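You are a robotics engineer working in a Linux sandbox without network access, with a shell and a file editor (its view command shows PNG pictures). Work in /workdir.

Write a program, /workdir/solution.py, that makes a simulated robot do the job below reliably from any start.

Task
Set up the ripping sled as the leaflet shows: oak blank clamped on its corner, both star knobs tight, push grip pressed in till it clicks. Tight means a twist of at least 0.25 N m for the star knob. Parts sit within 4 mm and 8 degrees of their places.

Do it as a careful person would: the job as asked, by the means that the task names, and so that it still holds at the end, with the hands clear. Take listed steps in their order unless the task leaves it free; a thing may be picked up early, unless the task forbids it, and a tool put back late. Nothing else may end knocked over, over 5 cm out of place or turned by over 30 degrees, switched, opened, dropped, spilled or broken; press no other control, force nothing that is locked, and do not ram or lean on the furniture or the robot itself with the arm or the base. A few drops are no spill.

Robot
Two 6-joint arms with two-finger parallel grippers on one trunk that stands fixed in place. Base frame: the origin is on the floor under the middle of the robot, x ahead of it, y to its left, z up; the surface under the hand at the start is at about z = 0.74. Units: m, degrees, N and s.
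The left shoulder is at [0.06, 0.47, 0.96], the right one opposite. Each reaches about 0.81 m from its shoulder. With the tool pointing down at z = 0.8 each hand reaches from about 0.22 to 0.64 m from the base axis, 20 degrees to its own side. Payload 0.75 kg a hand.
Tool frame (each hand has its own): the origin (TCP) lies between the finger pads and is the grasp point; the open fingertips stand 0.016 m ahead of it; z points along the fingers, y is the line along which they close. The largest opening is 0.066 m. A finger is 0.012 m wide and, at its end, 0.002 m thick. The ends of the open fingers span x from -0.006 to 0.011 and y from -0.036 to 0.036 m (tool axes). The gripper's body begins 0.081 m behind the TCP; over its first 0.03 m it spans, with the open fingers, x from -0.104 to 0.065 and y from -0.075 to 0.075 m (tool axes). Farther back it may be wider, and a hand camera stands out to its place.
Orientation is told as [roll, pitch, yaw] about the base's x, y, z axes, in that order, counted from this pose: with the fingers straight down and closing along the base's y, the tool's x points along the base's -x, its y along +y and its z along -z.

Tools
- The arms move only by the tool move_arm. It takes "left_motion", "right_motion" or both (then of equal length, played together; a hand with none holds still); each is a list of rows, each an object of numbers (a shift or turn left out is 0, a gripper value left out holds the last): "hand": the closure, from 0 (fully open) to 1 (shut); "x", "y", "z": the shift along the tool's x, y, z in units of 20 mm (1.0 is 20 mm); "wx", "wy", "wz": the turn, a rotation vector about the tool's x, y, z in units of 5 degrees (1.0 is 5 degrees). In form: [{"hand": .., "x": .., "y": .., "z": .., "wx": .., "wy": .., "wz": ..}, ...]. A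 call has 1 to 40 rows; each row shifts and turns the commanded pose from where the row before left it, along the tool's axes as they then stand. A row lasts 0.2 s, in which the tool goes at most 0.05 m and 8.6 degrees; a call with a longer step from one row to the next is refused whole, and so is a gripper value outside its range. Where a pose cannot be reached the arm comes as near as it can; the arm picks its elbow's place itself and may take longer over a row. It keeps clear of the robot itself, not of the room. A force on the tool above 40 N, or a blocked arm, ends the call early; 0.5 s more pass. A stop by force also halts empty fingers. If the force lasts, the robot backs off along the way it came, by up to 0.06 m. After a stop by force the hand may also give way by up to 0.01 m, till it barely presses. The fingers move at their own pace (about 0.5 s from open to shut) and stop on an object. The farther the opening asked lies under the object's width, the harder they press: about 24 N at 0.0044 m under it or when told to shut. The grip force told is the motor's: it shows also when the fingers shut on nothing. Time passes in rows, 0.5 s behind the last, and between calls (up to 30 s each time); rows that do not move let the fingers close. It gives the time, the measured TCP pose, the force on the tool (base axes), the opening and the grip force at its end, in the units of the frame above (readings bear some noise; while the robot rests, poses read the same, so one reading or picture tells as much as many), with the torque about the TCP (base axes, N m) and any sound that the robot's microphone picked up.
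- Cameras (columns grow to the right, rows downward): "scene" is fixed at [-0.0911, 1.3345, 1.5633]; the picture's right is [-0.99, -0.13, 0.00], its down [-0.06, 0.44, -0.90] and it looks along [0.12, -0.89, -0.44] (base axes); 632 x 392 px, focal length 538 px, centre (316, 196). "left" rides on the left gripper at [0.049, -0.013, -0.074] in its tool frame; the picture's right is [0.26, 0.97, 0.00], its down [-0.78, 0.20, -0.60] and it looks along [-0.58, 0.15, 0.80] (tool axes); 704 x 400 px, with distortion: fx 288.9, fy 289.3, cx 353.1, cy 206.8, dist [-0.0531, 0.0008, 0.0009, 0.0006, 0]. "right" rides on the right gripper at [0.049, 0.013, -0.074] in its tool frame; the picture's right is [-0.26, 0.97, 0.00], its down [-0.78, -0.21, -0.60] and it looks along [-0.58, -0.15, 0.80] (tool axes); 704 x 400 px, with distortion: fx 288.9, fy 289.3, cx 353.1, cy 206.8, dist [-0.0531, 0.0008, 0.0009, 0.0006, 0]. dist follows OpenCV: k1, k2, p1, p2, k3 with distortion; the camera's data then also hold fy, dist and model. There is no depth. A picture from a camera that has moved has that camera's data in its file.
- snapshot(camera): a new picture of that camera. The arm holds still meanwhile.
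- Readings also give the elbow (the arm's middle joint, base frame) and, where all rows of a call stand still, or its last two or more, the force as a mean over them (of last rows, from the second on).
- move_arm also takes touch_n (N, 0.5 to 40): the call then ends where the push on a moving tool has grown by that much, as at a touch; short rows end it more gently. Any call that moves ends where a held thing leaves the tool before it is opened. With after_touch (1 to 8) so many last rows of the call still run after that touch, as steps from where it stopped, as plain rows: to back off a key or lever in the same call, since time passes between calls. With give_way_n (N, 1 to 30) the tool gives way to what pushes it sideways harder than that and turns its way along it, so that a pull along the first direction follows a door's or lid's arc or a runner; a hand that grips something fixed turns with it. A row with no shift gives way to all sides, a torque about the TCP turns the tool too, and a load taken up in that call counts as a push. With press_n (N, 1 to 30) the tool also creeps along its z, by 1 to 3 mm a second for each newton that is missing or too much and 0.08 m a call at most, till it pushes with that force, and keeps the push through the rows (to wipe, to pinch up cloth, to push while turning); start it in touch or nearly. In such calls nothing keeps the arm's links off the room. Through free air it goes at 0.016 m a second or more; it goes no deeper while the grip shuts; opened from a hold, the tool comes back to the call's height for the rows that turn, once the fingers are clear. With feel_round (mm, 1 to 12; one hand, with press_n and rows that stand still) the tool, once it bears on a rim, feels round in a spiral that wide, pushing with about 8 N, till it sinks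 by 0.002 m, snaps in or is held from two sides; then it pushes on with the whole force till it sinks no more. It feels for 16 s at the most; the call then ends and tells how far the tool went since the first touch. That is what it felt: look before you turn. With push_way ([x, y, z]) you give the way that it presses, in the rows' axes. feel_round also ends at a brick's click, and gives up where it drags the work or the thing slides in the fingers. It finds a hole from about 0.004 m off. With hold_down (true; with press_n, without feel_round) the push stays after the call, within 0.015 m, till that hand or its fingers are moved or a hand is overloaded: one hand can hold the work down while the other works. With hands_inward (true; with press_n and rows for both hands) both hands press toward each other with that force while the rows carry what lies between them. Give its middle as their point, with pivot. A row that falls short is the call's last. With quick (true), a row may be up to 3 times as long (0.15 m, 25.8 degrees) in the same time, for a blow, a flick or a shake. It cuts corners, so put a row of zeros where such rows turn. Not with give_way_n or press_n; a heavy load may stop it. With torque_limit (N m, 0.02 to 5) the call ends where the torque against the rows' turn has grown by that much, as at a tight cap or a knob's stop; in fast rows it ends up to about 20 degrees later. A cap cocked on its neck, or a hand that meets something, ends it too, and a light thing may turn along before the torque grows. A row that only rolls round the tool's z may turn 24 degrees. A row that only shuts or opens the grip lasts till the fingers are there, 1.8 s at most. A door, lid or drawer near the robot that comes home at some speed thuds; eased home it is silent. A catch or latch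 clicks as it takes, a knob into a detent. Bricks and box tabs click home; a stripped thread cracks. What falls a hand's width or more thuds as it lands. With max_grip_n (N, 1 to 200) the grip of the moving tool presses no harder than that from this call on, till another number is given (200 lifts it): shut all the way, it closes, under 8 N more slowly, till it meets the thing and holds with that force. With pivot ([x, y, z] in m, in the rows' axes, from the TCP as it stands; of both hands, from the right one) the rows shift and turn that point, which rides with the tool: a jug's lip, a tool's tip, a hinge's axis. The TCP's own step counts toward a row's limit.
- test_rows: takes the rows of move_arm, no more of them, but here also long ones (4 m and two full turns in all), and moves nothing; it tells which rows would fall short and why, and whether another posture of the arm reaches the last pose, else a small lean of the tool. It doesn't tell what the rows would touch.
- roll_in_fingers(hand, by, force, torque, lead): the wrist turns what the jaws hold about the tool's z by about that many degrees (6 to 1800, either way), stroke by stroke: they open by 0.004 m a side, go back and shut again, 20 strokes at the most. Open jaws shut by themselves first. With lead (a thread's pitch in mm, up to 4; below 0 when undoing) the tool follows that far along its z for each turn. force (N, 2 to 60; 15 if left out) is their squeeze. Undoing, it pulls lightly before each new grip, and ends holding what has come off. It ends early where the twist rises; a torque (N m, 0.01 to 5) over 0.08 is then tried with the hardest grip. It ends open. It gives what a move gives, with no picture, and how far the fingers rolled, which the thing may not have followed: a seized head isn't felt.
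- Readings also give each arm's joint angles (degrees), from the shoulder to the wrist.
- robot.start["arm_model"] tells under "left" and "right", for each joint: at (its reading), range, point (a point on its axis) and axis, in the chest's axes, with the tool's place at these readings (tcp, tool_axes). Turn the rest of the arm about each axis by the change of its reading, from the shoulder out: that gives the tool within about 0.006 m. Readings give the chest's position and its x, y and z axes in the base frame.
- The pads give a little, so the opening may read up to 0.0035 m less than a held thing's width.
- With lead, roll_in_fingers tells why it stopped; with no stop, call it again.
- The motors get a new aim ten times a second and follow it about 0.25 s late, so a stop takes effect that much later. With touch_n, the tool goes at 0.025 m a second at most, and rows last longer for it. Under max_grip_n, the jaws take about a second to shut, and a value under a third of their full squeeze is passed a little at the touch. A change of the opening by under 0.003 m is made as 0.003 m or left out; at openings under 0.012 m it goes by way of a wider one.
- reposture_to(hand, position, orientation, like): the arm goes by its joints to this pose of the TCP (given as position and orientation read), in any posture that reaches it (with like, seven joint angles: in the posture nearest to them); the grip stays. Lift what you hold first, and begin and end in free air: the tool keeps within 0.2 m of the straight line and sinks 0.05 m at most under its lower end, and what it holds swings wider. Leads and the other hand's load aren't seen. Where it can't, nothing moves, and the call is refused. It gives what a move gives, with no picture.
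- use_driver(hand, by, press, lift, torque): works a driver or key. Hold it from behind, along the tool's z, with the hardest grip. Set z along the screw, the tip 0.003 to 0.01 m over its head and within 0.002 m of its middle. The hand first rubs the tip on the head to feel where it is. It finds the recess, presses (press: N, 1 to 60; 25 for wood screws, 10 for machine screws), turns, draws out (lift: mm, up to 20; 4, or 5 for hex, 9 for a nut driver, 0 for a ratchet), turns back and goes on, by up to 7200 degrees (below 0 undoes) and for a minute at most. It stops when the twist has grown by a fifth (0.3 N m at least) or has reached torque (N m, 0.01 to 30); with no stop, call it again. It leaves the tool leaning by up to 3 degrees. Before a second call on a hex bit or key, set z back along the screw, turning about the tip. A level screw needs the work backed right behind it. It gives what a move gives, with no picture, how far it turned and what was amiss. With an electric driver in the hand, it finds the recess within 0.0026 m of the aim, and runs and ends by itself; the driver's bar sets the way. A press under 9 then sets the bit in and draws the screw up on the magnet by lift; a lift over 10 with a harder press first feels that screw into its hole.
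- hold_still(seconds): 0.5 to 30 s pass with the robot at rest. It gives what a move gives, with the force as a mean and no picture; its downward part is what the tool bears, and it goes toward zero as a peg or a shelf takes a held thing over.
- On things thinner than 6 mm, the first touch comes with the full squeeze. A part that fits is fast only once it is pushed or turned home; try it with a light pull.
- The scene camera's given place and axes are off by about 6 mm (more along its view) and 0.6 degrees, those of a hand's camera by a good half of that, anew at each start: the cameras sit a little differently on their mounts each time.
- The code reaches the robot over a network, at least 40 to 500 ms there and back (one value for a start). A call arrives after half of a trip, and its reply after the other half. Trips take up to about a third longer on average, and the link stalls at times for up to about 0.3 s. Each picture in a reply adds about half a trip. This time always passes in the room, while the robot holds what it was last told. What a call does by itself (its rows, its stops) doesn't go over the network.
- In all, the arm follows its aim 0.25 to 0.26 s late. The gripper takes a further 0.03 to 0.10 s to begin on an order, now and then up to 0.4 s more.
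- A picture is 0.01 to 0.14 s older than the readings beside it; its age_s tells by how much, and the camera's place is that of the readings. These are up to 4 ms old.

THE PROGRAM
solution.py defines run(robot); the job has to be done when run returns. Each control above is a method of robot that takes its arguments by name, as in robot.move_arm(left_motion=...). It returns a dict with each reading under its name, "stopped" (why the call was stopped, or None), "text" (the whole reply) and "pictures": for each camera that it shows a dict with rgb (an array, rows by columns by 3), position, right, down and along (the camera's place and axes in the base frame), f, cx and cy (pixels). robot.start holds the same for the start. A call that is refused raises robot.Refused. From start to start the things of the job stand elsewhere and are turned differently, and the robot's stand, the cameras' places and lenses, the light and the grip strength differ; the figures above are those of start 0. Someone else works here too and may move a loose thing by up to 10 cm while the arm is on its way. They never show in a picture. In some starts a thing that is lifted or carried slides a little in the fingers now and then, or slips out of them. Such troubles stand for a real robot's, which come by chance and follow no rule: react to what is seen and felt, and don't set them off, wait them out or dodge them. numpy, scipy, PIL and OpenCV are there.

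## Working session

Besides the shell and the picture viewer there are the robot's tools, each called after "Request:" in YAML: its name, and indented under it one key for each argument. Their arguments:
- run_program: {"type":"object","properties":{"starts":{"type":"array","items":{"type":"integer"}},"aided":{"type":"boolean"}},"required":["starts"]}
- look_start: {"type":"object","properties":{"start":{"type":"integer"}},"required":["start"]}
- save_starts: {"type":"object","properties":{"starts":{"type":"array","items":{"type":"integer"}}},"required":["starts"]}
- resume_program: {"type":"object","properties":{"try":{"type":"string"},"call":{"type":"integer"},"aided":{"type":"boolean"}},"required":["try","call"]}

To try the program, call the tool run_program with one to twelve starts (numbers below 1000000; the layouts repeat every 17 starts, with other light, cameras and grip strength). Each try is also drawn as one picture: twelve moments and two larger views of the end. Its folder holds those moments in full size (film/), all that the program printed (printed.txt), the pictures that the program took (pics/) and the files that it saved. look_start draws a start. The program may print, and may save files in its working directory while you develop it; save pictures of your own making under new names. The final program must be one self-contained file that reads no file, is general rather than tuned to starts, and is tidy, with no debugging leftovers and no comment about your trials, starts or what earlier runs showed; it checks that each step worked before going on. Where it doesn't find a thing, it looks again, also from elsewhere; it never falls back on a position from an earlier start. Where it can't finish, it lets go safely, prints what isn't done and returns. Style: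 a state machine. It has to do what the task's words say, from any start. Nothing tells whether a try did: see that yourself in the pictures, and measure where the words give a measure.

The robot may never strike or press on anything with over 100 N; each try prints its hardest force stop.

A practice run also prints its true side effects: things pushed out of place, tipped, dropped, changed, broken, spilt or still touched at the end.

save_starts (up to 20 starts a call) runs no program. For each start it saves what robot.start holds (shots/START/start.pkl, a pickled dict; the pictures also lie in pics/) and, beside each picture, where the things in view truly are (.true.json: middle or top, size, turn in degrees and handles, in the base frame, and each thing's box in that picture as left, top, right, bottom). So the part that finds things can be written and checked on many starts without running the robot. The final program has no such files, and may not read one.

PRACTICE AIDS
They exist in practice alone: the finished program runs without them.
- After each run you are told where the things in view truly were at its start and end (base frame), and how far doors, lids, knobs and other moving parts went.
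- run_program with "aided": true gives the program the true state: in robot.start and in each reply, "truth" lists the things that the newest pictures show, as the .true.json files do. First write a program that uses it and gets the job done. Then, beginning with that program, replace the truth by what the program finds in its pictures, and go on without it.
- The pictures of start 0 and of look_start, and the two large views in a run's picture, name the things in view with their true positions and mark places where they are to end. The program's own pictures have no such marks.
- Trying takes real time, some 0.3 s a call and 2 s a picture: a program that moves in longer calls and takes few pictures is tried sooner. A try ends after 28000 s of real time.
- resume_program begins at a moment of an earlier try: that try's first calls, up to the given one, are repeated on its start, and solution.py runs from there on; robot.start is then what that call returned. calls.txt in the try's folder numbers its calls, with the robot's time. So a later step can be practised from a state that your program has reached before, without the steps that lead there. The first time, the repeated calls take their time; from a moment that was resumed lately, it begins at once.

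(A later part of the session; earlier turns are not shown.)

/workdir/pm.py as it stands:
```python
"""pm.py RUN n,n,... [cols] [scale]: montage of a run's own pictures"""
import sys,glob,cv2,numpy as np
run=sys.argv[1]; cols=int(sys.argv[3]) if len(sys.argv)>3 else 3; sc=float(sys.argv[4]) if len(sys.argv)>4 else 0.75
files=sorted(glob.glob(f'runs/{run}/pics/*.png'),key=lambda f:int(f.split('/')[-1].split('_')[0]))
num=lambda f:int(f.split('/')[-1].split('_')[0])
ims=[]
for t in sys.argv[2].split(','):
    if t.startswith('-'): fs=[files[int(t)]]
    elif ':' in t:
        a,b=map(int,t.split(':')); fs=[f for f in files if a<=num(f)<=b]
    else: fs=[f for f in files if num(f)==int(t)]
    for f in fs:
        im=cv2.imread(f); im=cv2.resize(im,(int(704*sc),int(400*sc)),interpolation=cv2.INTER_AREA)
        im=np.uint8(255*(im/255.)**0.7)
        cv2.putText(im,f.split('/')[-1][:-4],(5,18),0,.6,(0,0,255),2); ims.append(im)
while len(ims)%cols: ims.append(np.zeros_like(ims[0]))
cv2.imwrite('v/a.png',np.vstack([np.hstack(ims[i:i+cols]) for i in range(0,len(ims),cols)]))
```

```bash
cd /workdir && awk 'NR>640 {d=$2-p; p=$2; if ($4=="snapshot") printf "S\n%d: ", $1; else if ($4=="reposture_to") printf "R "; else printf "%.1f ", d}' runs/057_start207/calls.txt | tail -n 118 | cut -c1-150; cat runs/057_start207/pics/1386_left.json | head -c 900
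```

```text
682: 1.3 1.6 1.7 2.9 3.2 1.7 R 1.5 5.4 S
692: 1.3 1.1 1.2 1.2 2.0 1.7 3.0 3.1 1.9 R 1.6 5.3 S
705: 1.3 1.6 1.7 3.0 3.1 1.7 R 1.5 5.3 S
715: 1.3 1.1 1.5 2.0 2.9 3.1 1.8 R 1.5 5.4 S
726: 1.5 1.5 1.7 3.0 3.1 1.7 R 1.5 5.4 S
736: 1.3 1.5 1.8 2.9 3.3 1.8 R 1.6 5.3 S
746: 1.3 1.6 1.7 2.9 3.2 1.7 R 1.6 5.3 S
756: 1.3 1.2 1.5 1.7 4.2 3.1 1.7 R 1.6 5.3 S
767: 1.4 1.6 1.7 2.6 R 1.5 2.2 S
775: 1.3 1.5 2.1 2.0 1.3 1.4 1.4 1.3 1.6 1.3 1.4 1.4 1.3 1.3 1.4 1.3 1.5 R 1.6 2.6 S
796: 1.3 1.7 1.8 2.9 2.8 R 1.5 3.7 S
805: 1.3 1.5 2.1 2.1 1.3 1.3 R 1.3 2.1 R 2.7 S
817: 3.4 1.3 S
820: 2.3 1.1 1.6 2.1 3.8 S
826: 4.7 S
828: 4.4 S
830: 3.3 S
832: 1.5 1.1 1.6 3.7 1.7 1.9 1.6 R 2.0 2.1 5.3 R 4.1 S
846: 2.3 1.3 1.7 S
850: 1.5 1.1 1.4 1.2 1.5 1.9 3.4 R 1.6 3.3 S
861: 1.3 1.2 1.4 1.5 1.7 3.1 R 1.6 3.1 S
871: 1.3 1.2 1.1 1.1 1.6 1.9 3.1 R 1.5 3.0 S
882: 1.3 1.5 1.7 3.4 R 1.5 3.2 S
890: 1.3 1.1 1.1 1.3 1.5 1.7 3.1 R 1.5 3.2 S
901: 1.3 1.1 1.2 1.1 1.6 1.9 3.2 R 1.3 3.1 S
912: 1.3 1.1 1.6 1.7 3.6 R 1.3 3.2 S
921: 1.3 1.2 1.2 1.6 1.9 3.1 R 1.5 3.2 S
931: 1.3 1.2 1.1 1.3 1.6 1.9 3.1 R 1.5 3.2 S
942: 1.3 1.1 1.3 1.2 1.6 1.9 3.1 R 1.3 3.1 S
953: 1.3 1.3 1.1 1.5 2.0 3.3 R 1.6 3.1 S
963: 1.3 1.1 1.1 1.4 1.5 2.1 3.1 R 1.5 2.3 R 3.0 S
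976: 2.0 1.5 1.8 S
980: 1.3 1.6 1.7 3.3 R 1.4 3.1 S
988: 1.3 1.6 1.7 3.3 R 1.6 3.1 S
996: 1.3 1.1 1.2 1.5 1.7 3.4 R 1.5 3.2 S
1006: 1.3 1.1 1.2 1.5 1.8 3.3 R 1.5 3.2 S
1016: 1.5 1.1 1.5 1.7 3.4 R 1.5 3.2 S
1025: 1.2 1.4 1.1 1.6 1.7 3.3 R 1.5 3.2 S
1035: 1.3 1.2 1.1 1.2 1.6 1.7 3.3 R 1.7 3.2 S
1046: 1.5 1.3 1.1 1.3 1.6 1.7 3.4 R 1.6 3.1 S
1057: 1.3 1.2 1.1 1.2 1.5 1.7 3.4 R 1.5 3.2 S
1068: 1.3 1.1 1.4 1.1 1.5 2.2 3.3 R 1.5 3.1 S
1079: 1.3 1.5 1.7 3.3 R 1.5 3.2 S
1087: 1.3 1.1 1.5 1.8 3.1 R 1.5 3.2 S
1096: 1.3 1.1 1.2 1.1 1.6 1.9 3.4 R 1.6 3.2 S
1107: 1.3 1.3 1.1 1.1 1.5 1.8 3.3 R 1.5 3.2 S
1118: 1.5 1.1 1.2 1.1 1.6 1.7 3.3 R 1.5 3.3 S
1129: 1.3 1.1 1.5 1.7 3.4 R 1.5 3.1 S
1138: 1.4 1.1 1.5 1.8 3.1 R 1.6 3.1 S
1147: 1.3 1.2 1.1 1.1 1.5 1.8 3.3 R 1.5 3.2 S
1158: 1.3 1.1 1.6 1.9 3.3 R 1.5 3.1 S
1167: 1.3 1.2 1.5 1.7 3.4 R 1.5 3.1 S
1176: 1.3 1.1 1.3 1.1 1.5 1.8 4.1 R 1.6 3.1 S
1187: 1.3 1.1 1.5 1.8 4.5 R 1.6 3.1 S
1196: 1.3 1.3 1.3 1.1 1.6 1.8 3.3 R 1.5 3.2 S
1207: 1.3 1.2 1.1 1.1 1.5 2.0 3.3 R 1.3 3.1 S
1218: 1.5 1.1 1.5 1.5 3.4 R 1.6 3.1 S
1227: 1.5 1.2 1.5 1.8 4.5 R 1.6 3.3 S
1236: 1.3 1.1 1.2 1.1 1.5 1.8 3.9 R 1.5 3.1 S
1247: 1.3 1.3 1.1 1.1 1.6 1.7 4.1 R 1.5 3.1 S
1258: 1.4 1.1 1.1 1.6 1.9 3.3 R 1.5 3.1 S
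1268: 1.3 1.4 1.5 1.9 4.2 R 1.6 3.1 S
1277: 1.4 1.1 1.5 1.8 4.9 R 1.6 3.1 S
1286: 1.3 1.2 1.5 1.8 4.1 R 1.6 3.1 S
1295: 1.3 1.5 1.8 4.5 R 1.3 3.1 S
1303: 1.3 1.1 1.2 1.5 1.8 3.4 R 1.6 2.0 R 3.0 S
1315: 2.3 1.4 1.7 S
1319: 1.4 1.1 1.1 1.3 1.5 1.7 5.1 R 1.5 2.3 R 2.9 S
1332: 2.6 1.4 1.7 S
1336: 2.0 1.5 4.3 R 1.3 3.1 S
1343: 1.3 1.1 1.6 1.7 3.9 R 1.6 3.1 S
1352: 1.3 1.5 1.8 3.4 R 1.6 2.2 R 3.0 S
1362: 2.6 S
1364: 3.4 1.3 1.8 S
1368: 1.3 1.1 1.1 1.6 2.0 4.1 R 1.5 3.1 S
1378: 1.3 1.3 1.2 1.5 1.7 3.7 R 1.5 3.2 S
1388: 1.4 1.1 1.1 1.2 1.5 2.0 3.3 R 1.7 2.3 R 3.5 S
1401: 2.1 S
1403: 2.8 1.5 1.8 S
1407: 1.3 1.4 1.5 1.7 3.3 R 1.5 3.2 S
1416: 1.3 1.1 1.6 1.7 4.5 R 1.6 3.1 S
1425: 1.3 1.3 1.4 1.1 1.5 1.9 3.9 R 1.6 2.3 R 3.2 S
1438: 2.6 S
1440: 3.5 1.3 1.7 S
1444: 1.3 1.3 1.2 1.5 1.7 4.9 R 1.5 3.4 S
1454: 1.3 1.3 1.2 1.1 1.5 1.6 3.3 R 1.6 3.3 S
1465: 1.3 1.1 1.2 2.0 1.7 3.4 R 1.6 3.3 S
1475: 1.4 1.1 1.1 1.1 1.5 1.8 3.3 R 1.6 3.3 S
1486: 1.3 1.1 1.1 1.5 1.6 3.5 R 1.6 3.3 S
1496: 1.4 1.2 1.1 1.2 1.5 1.7 3.5 R 1.6 3.3 S
1507: 1.3 1.3 1.6 1.7 4.5 R 1.6 3.1 S
1516: 1.2 1.6 1.7 3.4 R 1.5 3.3 S
1524: 1.3 1.1 1.7 1.7 4.0 R 1.5 3.2 S
1533: 1.4 1.1 1.1 1.5 1.8 4.5 R 1.3 3.1 S
1543: 1.3 1.1 1.5 1.8 3.7 R 1.5 3.1 S
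1552: 1.4 1.1 1.6 1.7 3.7 R 1.5 3.4 S
1561: 1.3 1.2 1.1 1.5 1.8 3.3 R 1.5 3.1 S
1571: 1.3 1.6 1.7 3.3 R 1.5 R R 2.3 R 3.6 S
1583: 2.2 1.4 1.7 S
1587: 1.3 1.1 1.1 1.2 1.5 1.7 5.0 2.1 R 1.5 R R 2.2 R 2.8 S
1603: 2.5 1.3 1.8 S
1607: 1.3 1.1 1.6 1.7 3.4 R 1.5 R R 2.0 2.7 R 4.2 S
1621: 2.1 1.3 1.7 S
1625: 1.3 1.2 1.5 2.0 3.3 1.5 R 1.5 R R 2.3 5.1 R 4.3 S
1640: 2.3 1.3 1.8 S
1644: 1.3 1.5 1.9 3.3 R 1.6 R R 2.2 5.5 R 4.2 S
1657: 2.5 1.3 1.8 S
1661: 1.5 1.1 1.6 1.9 4.2 R 1.5 R R 2.2 5.2 R 4.4 S
1675: 2.3 1.4 1.7 S
1679: 1.6 1.6 4.3 R 1.3 R R 2.3 5.7 R 4.2 S
1691: 2.3 1.4 1.7 S
1695: 1.5 1.1 1.6 1.9 3.4 2.1 R 1.8 R R 2.2 3.1 R 6.4 S
1710: 3.0 1.4 1.7 S
1714: 1.4 1.5 1.6 3.1 R 1.5 R R 2.2 R 4.6 S
1726: 1.8 1.6 1.7 S
1730: 1.3 1.1 1.1 1.2 1.5 1.9 3.0 R 1.6 R R 2.0 R 2.8 S
1745: 1.9 1.3 1.7 S
1749: 2.4 1.5 3.0 R 1.6 2.0 4.2 
{"position": [0.457, -0.0128, 0.8867], "right": [-0.0187, 0.9848, -0.1728], "down": [0.2854, 0.1709, 0.943], "along": [0.9582, -0.0317, -0.2842], "f": 288.9, "cx": 353.1, "cy": 206.8, "fy": 289.3, "dist": [-0.0531, 0.0008, 0.0009, 0.0006, 0], "model": "radial", "age_s": 0.123}
```

```bash
cd /workdir && cat > t100.py <<'E'
import cv2,glob,numpy as np,sys
run=sys.argv[1]; a,b=int(sys.argv[2]),int(sys.argv[3]); x0,y0,x1,y1=map(int,sys.argv[4:8]); cols=int(sys.argv[8])
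num=lambda f:int(f.split('/')[-1].split('_')[0])
fs=sorted([f for f in glob.glob(f'runs/{run}/pics/*.png') if a<=num(f)<=b],key=num)
ims=[]
for f in fs:
    im=cv2.imread(f)[y0:y1,x0:x1]; im=np.uint8(255*(im/255.)**0.55)
    im=np.ascontiguousarray(im); cv2.putText(im,str(num(f)),(3,14),0,.5,(0,0,255),2); ims.append(im)
while len(ims)%cols: ims.append(np.zeros_like(ims[0]))
cv2.imwrite('v/a.png',np.vstack([np.hstack(ims[i:i+cols]) for i in range(0,len(ims),cols)]))
E
./py t100.py 057_start207 1190 1700 255 70 445 230 9
```

```text
(no output)
```

View /workdir/v/a.png

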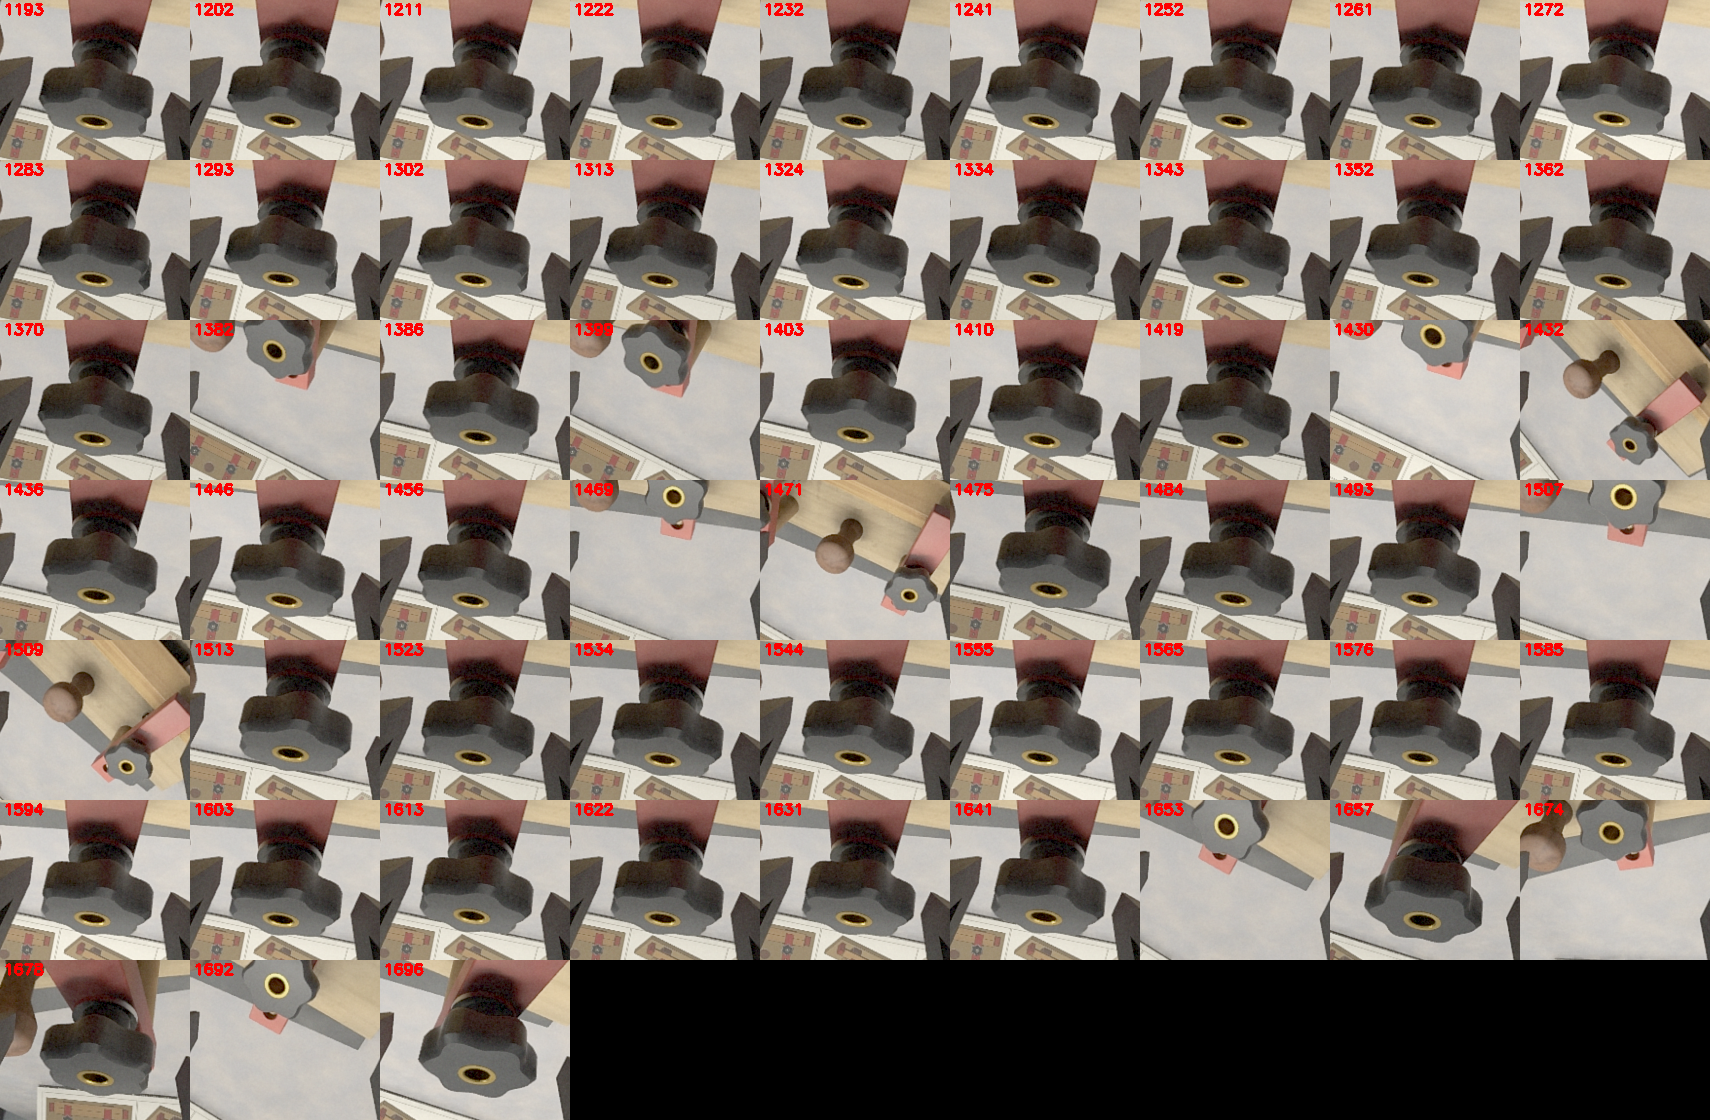

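```bash
cd /workdir && cat lg.sh; for r in runs/04[5-9]_start* runs/05[0-6]_start*; do f=$(ls $r/*.txt | grep -v calls | grep -v printed | head -1); echo "$r $(cat $r/printed.txt $f 2>/dev/null | grep -E 'STROKE|TWIST' | sed -E 's/\[[0-9]+\] +//; s/STROKE/| S/; s/TWIST/T/; s/after//; s/in all//' | tr '\n' ' ' | tr -s ' ' | cut -c1-260)"; done
```

```text
#!/bin/bash
# lg.sh RUN a b [grep -v pattern]
awk -v a=$2 -v b=$3 '{n=substr($1,2)+0; if(n>=a&&n<=b) print}' runs/$1/log.txt | grep -Ev "${4:-XXXX}" | sed -E 's/ +/ /g; s/\[ /[/g; s/ \]/]/g' | cut -c1-${W:-170}
runs/045_start171 
runs/045_start172 
runs/045_start173 
runs/045_start174 
runs/045_start175 
runs/045_start176 
runs/046_start177 
runs/046_start178 
runs/046_start179 
runs/046_start180 
runs/046_start181 
runs/046_start182 
runs/047_start183 T 0.52 8.50 2210.84 T 0.33 49.54 2214.21 T 0.66 21.62 2300.01 T 0.51 11.70 2222.54 | S right 240.00 1.67 tilt 0.00 T 0.52 8.50 2210.84 | S right 90.00 5.64 tilt 30.00 T 0.33 49.54 2214.21 T 0.66 21.62 2300.01 T 0.51 11.70 2222.54 
runs/047_start184 T 0.61 5.14 2291.87 T 0.12 47.78 1952.68 T 0.12 48.38 2015.45 T 0.11 48.26 2103.56 T 0.11 49.21 2153.36 T 0.47 45.27 2207.51 T 0.61 4.84 2296.72 | S right 120.00 4.50 tilt 30.00 T 0.61 5.14 2291.87 | S left 150.00 3.26 tilt 18.00 T 0.12 47.78 1952.68 T 0.12 48
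runs/047_start185 T 0.57 15.01 2216.89 T 0.11 47.52 2047.00 T 0.58 29.41 2220.44 T 0.54 21.59 2238.48 | S right 240.00 2.41 tilt 0.00 T 0.57 15.01 2216.89 | S left 120.00 4.38 tilt 24.00 T 0.11 47.52 2047.00 T 0.58 29.41 2220.44 T 0.54 21.59 2238.48 
runs/047_start186 T 0.09 48.32 2047.09 T 0.58 8.06 2239.41 T 0.09 49.81 2061.80 T 0.10 49.49 2125.74 T 0.22 48.33 2177.84 T 0.47 43.98 2227.56 T 0.56 8.27 2247.68 | S right 120.00 4.62 tilt 30.00 T 0.09 48.32 2047.09 T 0.58 8.06 2239.41 | S left 150.00 3.10 tilt 12.00 T 0.09 49
runs/047_start187 T 0.58 29.79 2236.46 T 0.51 25.16 2228.64 T 0.57 4.80 2241.26 | S right 240.00 1.67 tilt 0.00 T 0.58 29.79 2236.46 | S left 240.00 2.15 tilt 0.00 T 0.51 25.16 2228.64 T 0.57 4.80 2241.26 
runs/047_start188 T 0.52 5.29 2229.77 T 0.57 8.94 2204.55 T 0.52 14.04 2243.81 | S left 150.00 3.22 tilt 12.00 T 0.52 5.29 2229.77 | S right 120.00 5.23 tilt 36.00 T 0.57 8.94 2204.55 T 0.52 14.04 2243.81 
runs/048_start189 
runs/048_start190 
runs/048_start191 
runs/048_start192 
runs/048_start193 
runs/048_start194 
runs/050_start190 T 0.50 36.70 2243.25 T 0.55 9.52 2210.78 T 0.52 7.90 2251.15 | S right 120.00 3.77 tilt 18.00 T 0.50 36.70 2243.25 | S right 90.00 8.32 tilt 36.00 T 0.55 9.52 2210.78 T 0.52 7.90 2251.15 
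runs/050_start192 T 0.50 37.48 2206.72 T 0.55 5.30 2198.36 T 0.59 11.46 2218.18 | S right 180.00 2.66 tilt 18.00 T 0.50 37.48 2206.72 | S right 90.00 6.09 tilt 36.00 T 0.55 5.30 2198.36 T 0.59 11.46 2218.18 
runs/051_start192 
runs/052_start184 
runs/053_start184 
runs/054_start192 
runs/055_start195 T 0.55 21.77 2217.67 T 0.08 49.07 1962.45 T 0.52 8.74 2235.04 T 0.59 28.40 2246.07 | S right 120.00 4.99 tilt 30.00 T 0.55 21.77 2217.67 | S left 150.00 3.30 tilt 18.00 T 0.08 49.07 1962.45 T 0.52 8.74 2235.04 T 0.59 28.40 2246.07 
runs/055_start196 T 0.64 26.88 2227.78 T 0.37 48.78 2179.60 T 0.47 45.59 2289.54 T 0.47 45.89 2335.43 T 0.38 44.78 2272.57 T 0.62 11.30 2290.77 | S right 180.00 2.22 tilt 0.00 T 0.64 26.88 2227.78 | S right 90.00 6.08 tilt 36.00 T 0.37 48.78 2179.60 T 0.47 45.59 2289.54 T 0.47 
runs/055_start197 T 0.50 12.50 2205.63 T 0.49 40.81 2292.10 T 0.50 13.98 2306.08 T 0.51 17.59 2223.22 | S right 120.00 4.90 tilt 30.00 T 0.50 12.50 2205.63 | S left 150.00 3.05 tilt 12.00 T 0.49 40.81 2292.10 T 0.50 13.98 2306.08 T 0.51 17.59 2223.22 
runs/055_start198 T 0.10 48.35 2090.73 T 0.51 8.58 2221.68 T 0.08 48.30 1927.59 T 0.49 45.05 2276.81 T 0.49 42.99 2319.80 T 0.54 11.56 2233.23 | S right 240.00 2.10 tilt 18.00 T 0.10 48.35 2090.73 T 0.51 8.58 2221.68 | S right 120.00 4.03 tilt 18.00 T 0.08 48.30 1927.59 T 0.49 
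runs/055_start199 T 0.11 49.10 2048.00 T 0.50 24.70 2225.21 T 0.53 34.42 2320.50 T 0.48 42.20 2267.41 T 0.67 3.90 2271.31 | S left 240.00 1.67 tilt 0.00 T 0.11 49.10 2048.00 T 0.50 24.70 2225.21 | S right 120.00 4.54 tilt 30.00 T 0.53 34.42 2320.50 T 0.48 42.20 2267.41 T 0.67 3
runs/055_start200 T 0.50 31.64 2236.10 T 0.09 49.31 2092.04 T 0.53 21.92 2280.32 T 0.52 5.24 2241.34 | S right 240.00 2.01 tilt 12.00 T 0.50 31.64 2236.10 | S right 90.00 5.69 tilt 30.00 T 0.09 49.31 2092.04 T 0.53 21.92 2280.32 T 0.52 5.24 2241.34 
runs/056_start201 T 0.63 17.81 2211.04 T 0.11 48.80 1933.47 T 0.55 27.20 2217.13 T 0.57 24.15 2235.19 | S right 120.00 4.54 tilt 30.00 T 0.63 17.81 2211.04 | S left 150.00 3.14 tilt 12.00 T 0.11 48.80 1933.47 T 0.55 27.20 2217.13 T 0.57 24.15 2235.19 
runs/056_start202 T 0.52 35.81 2246.16 T 0.10 48.57 2086.48 T 0.53 30.32 2222.96 T 0.64 21.00 2267.17 | S right 180.00 3.32 tilt 0.00 T 0.52 35.81 2246.16 | S left 120.00 4.66 tilt 24.00 T 0.10 48.57 2086.48 T 0.53 30.32 2222.96 T 0.64 21.00 2267.17 
runs/056_start203 T 0.55 5.01 2291.13 T 0.66 4.62 2227.37 T 0.50 4.83 2295.96 | S right 90.00 5.21 tilt 24.00 T 0.55 5.01 2291.13 | S left 150.00 3.45 tilt 24.00 T 0.66 4.62 2227.37 T 0.50 4.83 2295.96 
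runs/056_start204 T 0.55 13.70 2223.29 T 0.58 13.87 2216.49 T 0.59 5.10 2228.38 | S right 180.00 2.22 tilt 0.00 T 0.55 13.70 2223.29 | S left 240.00 2.40 tilt 0.00 T 0.58 13.87 2216.49 T 0.59 5.10 2228.38 
runs/056_start205 T 0.52 38.83 2220.57 T 0.56 19.23 2219.22 T 0.53 11.54 2232.11 | S left 150.00 3.12 tilt 12.00 T 0.52 38.83 2220.57 | S right 120.00 5.17 tilt 36.00 T 0.56 19.23 2219.22 T 0.53 11.54 2232.11 
runs/056_start206 T 0.13 49.25 2047.28 T 0.55 28.89 2243.49 T 0.53 31.49 2236.73 T 0.54 5.39 2248.88 | S right 240.00 1.99 tilt 18.00 T 0.13 49.25 2047.28 T 0.55 28.89 2243.49 | S right 180.00 2.68 tilt 0.00 T 0.53 31.49 2236.73 T 0.54 5.39 2248.88 
```

```bash
cd /workdir && ls runs/057_start211/pics | grep png | awk -F'[_.]' '{printf "%s%s ", $1, substr($2,1,1)}' | tr ' ' '\n' | sort -n | tr '\n' ' '
```

```text
000l 000r 000s 005l 007l 010l 013l 015l 018l 021l 023l 025l 028l 031l 033l 036l 038l 043r 046r 048r 051r 053r 056r 059r 061r 063r 066r 068r 071r 073r 075r 080l 084l 097l 099l 112l 119l 123l 126l 132l 144r 148r 154r 157r 167r 174r 179l 182l 189l 192l 199l 207l 209l 211l 214l 217l 225l 238r 242r 248r 250r 265r 272r 275r 277r 280r 283r 292r 294r 332r 337r 339r 351r 354r 363r 365r 390r 396r 399r 412r 415r 422r 424r 439r 446r 450l 453l 461l 463l 465l 467l 475l 481l 485l 487l 490l 496l 498l 501r 503l 506r 508l 512r 527l 530r 537l 539l 543l 546l 555l 557l 569l 576l 579l 582l 587l 600r 603r 609r 611r 623r 629r 632r 636r 641r 643r 653r 659r 662r 665r 671r 673r 708r 713r 716r 746r 751r 753r 793r 798r 800r 802r 826r 831r 833r 863r 869r 871r 884r 889r 891r 909r 914r 916r 946r 951r 953r 991r 996r 998r 1023r 1028r 1030r 1053r 1058r 1060r 1095r 1101r 1103r 1116r 1121r 1123r 1159r 1164r 1167r 1197r 1202r 1204r 1210r 1215r 1217r 1235r 1240r 1242r 1275r 1280r 1282r 1320r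 1325r 1327r 1340r 1345r 1347r 1374r 1379r 1381r 1417r 1422r 1424r 1454r 1459r 1461r 1485r 1490r 1492r 1528r 1533r 1535r 1563r 1568r 1570r 1603r 1608r 1610r 1640r 1646r 1648r 1678r 1683r 1685r 1717r 1722r 1724r 1748r 1753r 1755r 1790r 1792r 1794r 1800l 1802l 1804l 1808r 1810r 1812r 1816r 1818r 1820r 1824l 1826l 1828l 1832r 1835r 1838r 1847r 1861l 1864l 1873l 1885r 1888r 1895r 1907l 1909l 1912l 1920l 1932r 1936r 1939r 1952r 1954r 1956r 1959r 1961r 1963r 1966r 1968r 1970r 1974l 1976l 1978l 1981l 1983l 1985l 1989r 1991r 1993r 1997r 1999r 2001r 2003r 2005r 2007r 2009r 2011r 2015l 2017l 2019l 2021l 2023l 2025l 2027l 2029l 2032l 2034l 2036l 2039l 2041l 2043l 2046l 2048l 2050l 2053l 2055l 2057l 2060l 2062l 2065l 2072l 2074l 2077r 2079l 2082r 2084l 2087r 2096l 2099r 2106l 2108l 2112r 2115r 2121r 2123r 2138r 2144r 2148l 2151l 2158l 2160l 2175l 2182l 2186r 2189r 2198r 2200r 2212r 2218r 2221r 2223r 2225r 2229l 2231l 2233l 2237r 2239r 2241r 2245l 2247l 2249l 2252l 2255l 2257l 2261r 2263r 2265r 2268r 2270r 2272r 2274r 2276r 2278r 2280r 2282r 2286l 2288l 2290l 2292l 2294l 2296l 2298l 2300l 2303l 2305l 2307l 2310l 2312l 2314l 2317l 2319l 2321l 2324l 2326l 2328l 2335r 2337r 2339r 2343l 2345l 2347l 2351r 2353r 2355r 2359l 2361l 2363l 2366l 2368l 2370l 2373l 2375l 2377l 2381r 2383r 2385r 2387r 2389r 2391r 2393r 2395r 2399l 2401l 2403l 2405l 2407l 2409l 2411l 2414l 2417l 2419l 2421l 2424l 2426l 2428l 2432r 2434r 2436r 2440l 2442l 2444l 2450r 2452r 2454r 2457r 2459r 2461r 2465l 2467l 2469l 2472l 2474l 2476l 2479l 2482l 2484l 2488r 2490r 2492r 2494r 2496r 2498r 2500r 2502r 2506l 2508l 2510l 2512l 2514l 2516l 2518l 2520l 2524r 2526r 2528r 2532l 2534l 2536l 2539l 2541l 2543l 2546l 2548l 2550l 
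```

View /workdir/runs/057_start211/film.png

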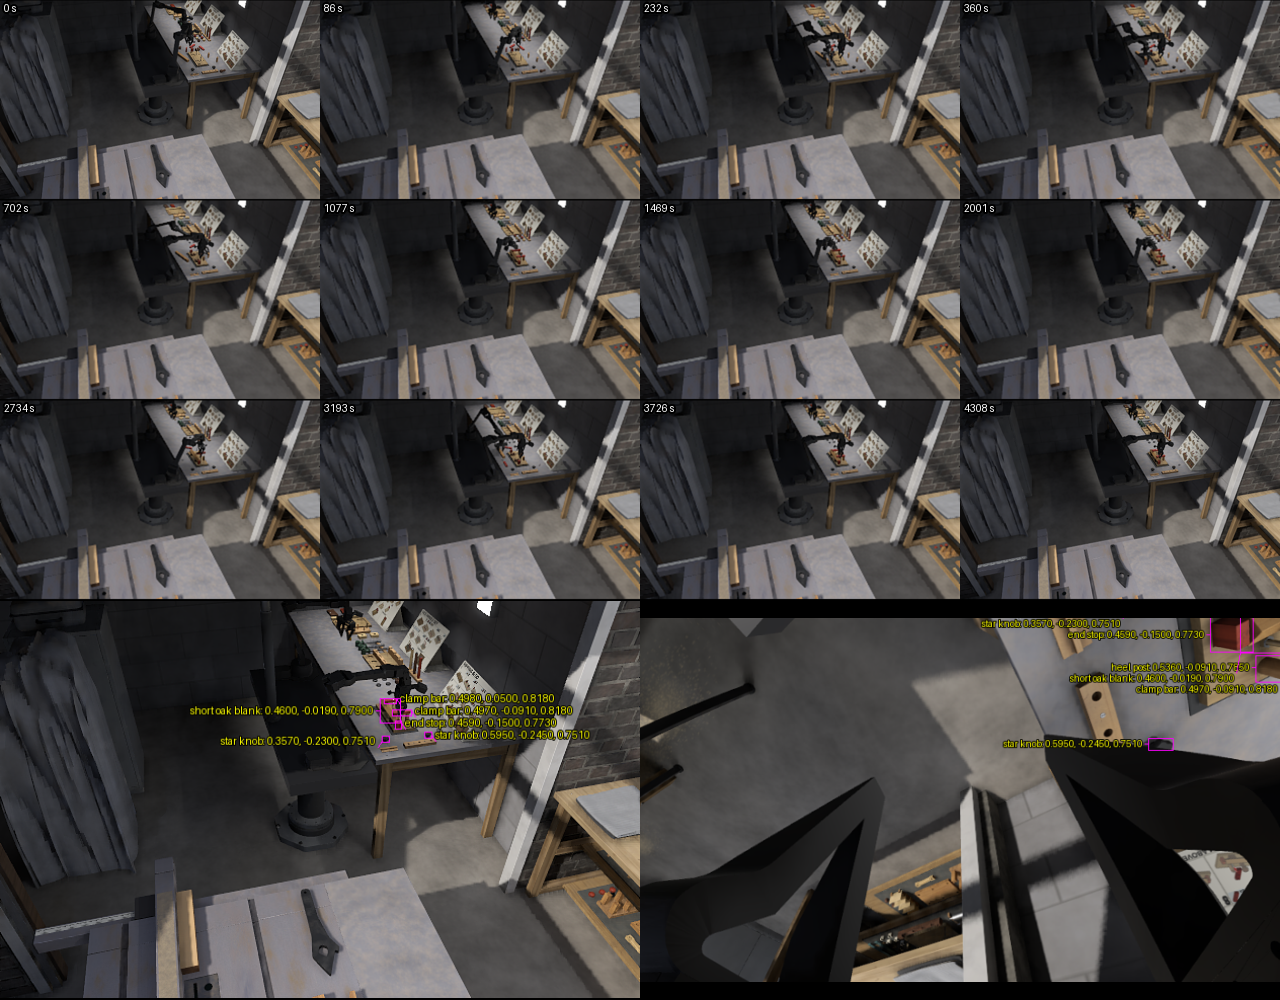

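```bash
cd /workdir && ./py pm.py 057_start211 632,641,643,653,659,662,665,671,673,708,713,716,746,753,793,802,869,996,1204,1379,1568,1748,1755,1790 4 0.62
```

```text
(no output)
```

View /workdir/v/a.png

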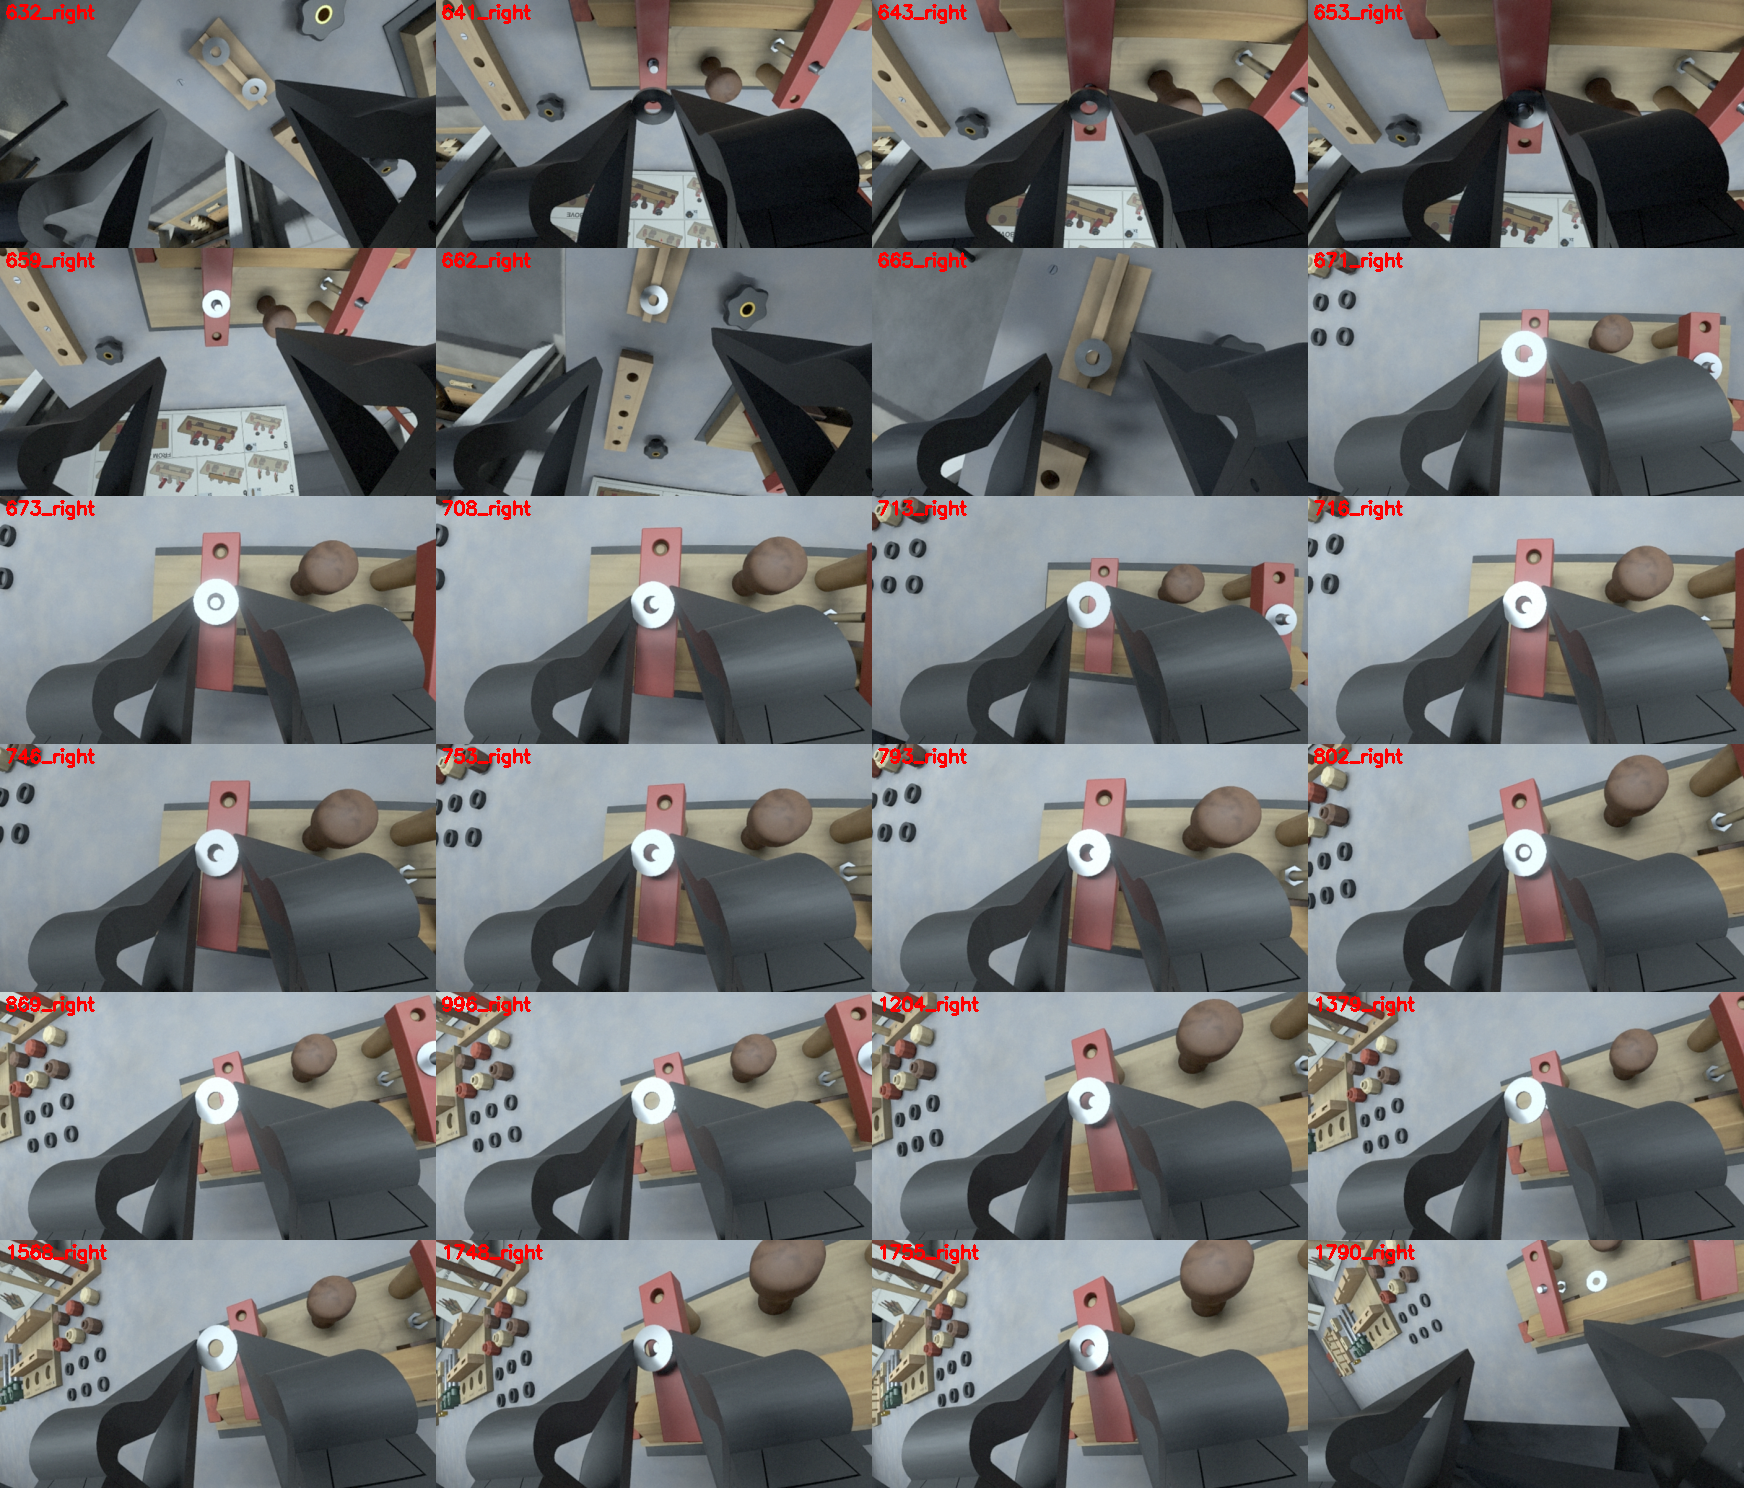

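```bash
cd /workdir && grep -n "def behold" -B2 -A95 src/j_rig.py
```

```text
244-        thing.place(shift(z=max(sunk - 0.2 * MM, 0)) @ match.pose, thing.carrier)
245-
246:    def behold(self, thing, sight):
247-        """Sets a held thing's pose in the fingers by a picture, and notes whether it could be made out."""
248-        kind, others = thing.kind, bodies(self.things, thing)
249-        local, play = (centred(thing.local), 0.7) if kind is POST else (thing.local, 2)
250-        prior, pad = thing.carrier.pose() @ local, inv(local) @ shift(*PAD)
251-        cov = adjoint(pad) @ spread(1.2, 0.3 * play, 1.2, play, 5, play) @ adjoint(pad).T
252-        slides = np.array([pad @ frame(rot_y(a * DEG), mm(x, 0, z)) @ inv(pad)
253-                           for a in range(-36, 37, 6) for x in range(-12, 13, 3) for z in range(-9, 13, 3)])
254-        scores = scan(sight.view, kind.shape, inv(sight.camera) @ prior, slides, 11, 100)
255-        stayed, *slid = [lay_over(kind, prior @ slide, cov, [sight], others, (6, 4, 2, 1.2, 0.8, 0.8))
256-                         for slide in [np.eye(4)] + peaks(scores, slides, 3, 4 * MM)]
257-        if kind is WASHER:
258-            slid = [match for match in slid if is_plain(match.pose, sight)]
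259-        least = np.clip(0.58, stayed.score + 0.1, stayed.score + 0.17)
260-        match = best([stayed] + [match for match in slid if match.score > least and match.evidence > stayed.evidence + 10])
261-        say("   behold" if match is stayed else "   SLID", kind.name, match.score, match.count, gap(prior @ pad, match.pose @ pad) / U6, [round(m.score, 2) for m in [stayed] + slid])  #dev
262-        shown("behold", (kind, match.pose))  #dev
263-        thing.seen = match.merit > 0.42
264-        if thing.seen:
265-            thing.place(match.pose, thing.carrier)
266-
267-    def witness(self, thing, goal):
268-        """Sets a long held thing's pose by the other hand's picture of its end and the sled, which it hides from its own."""
269-        holder, arm, reach = thing.carrier, self.other(thing.carrier), thing.kind.cloud[:, 1].max()
270-        end = min(apply(goal, [(0, reach, 0), (0, -reach, 0)]), key=lambda point: norm(point - arm.shoulder))
271-        hand = [(GRIPPER, holder.pose())]
272-        self.space = self.chart(extra=hand + [(thing.kind.shape, thing.pose)])
273-        arm.sync()
274-        for sight in self.tour(arm, end, [(0, 0, 0.18, 0, 0, -45)]):
275-            sled = self.fix(sight, 21)
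276-            if sled is None:
277-                self.regain(arm)
278-                break
279-            match = best(lay_over(thing.kind, thing.pose @ shift(y=y), spread(2, 3, 2, 1.5, 2, 1.5), [sight],
280-                                  bodies(self.things, thing) + hand, (6, 4, 2, 1.2, 0.8, 0.8)) for y in mm(0, -5, 5, -10, 10))
281-            say("   witness", match.score, match.count, gap(thing.pose, match.pose) / U6, "z", (match.pose - thing.pose)[:3, 3] / MM)  #dev
282-            shown("witness", (thing.kind, match.pose))  #dev
283-            if match.merit > 0.5:
284-                thing.place(self.sled.pose @ inv(sled) @ match.pose, holder)
285-        self.remap()
286-
287-    def observe(self, thing, seated):
288-        """Looks at a held part and its seat, which is given in the sled's frame; gives the seat as the hand will find it."""
289-        sight, sled = self.look(thing.carrier), None
290-        self.behold(thing, sight)
291-        if thing.kind is BLANK:
292-            self.witness(thing, self.sled.pose @ seated)
293-        else:
294-            sled = self.fix(sight, 9)
295-        return (self.sled.pose if sled is None else sled) @ seated
296-
297-    def is_seated(self, arm, thing, seated):
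298-        """Looks at a part that was let go in its seat, which is given in the sled's frame, and notes where it truly is."""
299-        def near(pose, metres):
300-            off = gap(self.sled.pose @ seated, pose)
301-            return norm(off[:3]) < metres and norm(off[3:]) < 7 * DEG
302-
303-        self.use(arm)
304-        kind, sights = thing.kind, self.view(arm, thing, arm.pose()[:3, :3])
305-        if self.fix(sights[0], 21) is None:
306-            self.regain(arm)
307-        # From straight above, an end stop that leans in its pocket looks much like one that stands.
308-        for again in (False, True) if near(thing.pose, 10 * MM) and kind is not STOP else (True,):
309-            sights = sights + self.tour(arm, thing.middle, CLOSE_VIEWS) if again else sights
310-            goal, others = self.sled.pose @ seated, bodies(self.things, thing)
311-            snug = lay_over(kind, goal, resting(kind, goal, 0.7, 2, 0.3, 0.5), sights, others, (3, 2, 1.2, 0.8))
312-            leaning = [goal @ frame(rot_y(a * DEG), mm(-a / 5, 0, 3 + abs(a) / 7)) for a in (-35, -10, 10, 35)]
313-            free = best(lay_over(kind, start, spread(2, 2, 2, 4, 4, 4), sights, others, (6, 4, 2, 1.2, 0.8))
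314-                        for start in [goal, thing.pose, shift(z=8 * MM) @ goal] + leaning * (kind in (VEE, STOP)))
315-            say("   SEATED?", kind.name, snug.score, snug.count, gap(goal, snug.pose) / U6, "free", free.score, gap(goal, free.pose) / U6)  #dev
316-            shown("seated", (kind, (snug if snug.merit > free.merit - 0.1 else free).pose))  #dev
317-            least = max(0.42, free.merit - (0.1 if again or near(free.pose, 5 * MM) else 0.02))
318-            for match in (snug, free):
319-                if match.merit > least and near(match.pose, 3.2 * MM):
320-                    thing.place(match.pose, self.gauge, kind in (VEE, STOP, GRIP, POST, BLANK))
321-                    return True
322-            if free.merit > (0.45 if again else max(0.58, snug.merit + 0.22)):
323-                thing.place(free.pose)
324-                return False
325-        raise Lost(thing)
326-
327-    # ------------------------------------------------------------ looking round
328-
329-    def overview(self, arm):
330-        """A picture that shows the sled, and the sled's pose in it."""
331-        for x, y in ((0.48, 0), (0.45, 0.15), (0.45, -0.15), (0.6, 0), (0.35, 0)):
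332-            for sight in self.tour(arm, np.array([x, y, self.table]), [(0, 0, 0.39, 0, 0, -45)]):
333-                match = find_sled(sight, SLED.shape, self.table, spread(20, 20, 15, 4, 4, 8))
334-                if match.score > 0.66 and match.count > 250:
335-                    return sight, match.pose
336-        raise Trouble("the sled isn't to be seen")
337-
338-    def calibrate(self):
339-        """Finds the sled, and from views of it, how far the arms and their cameras are from their readings."""
340-        sightings, taken = [], []
341-        for arm in self.arms:
```

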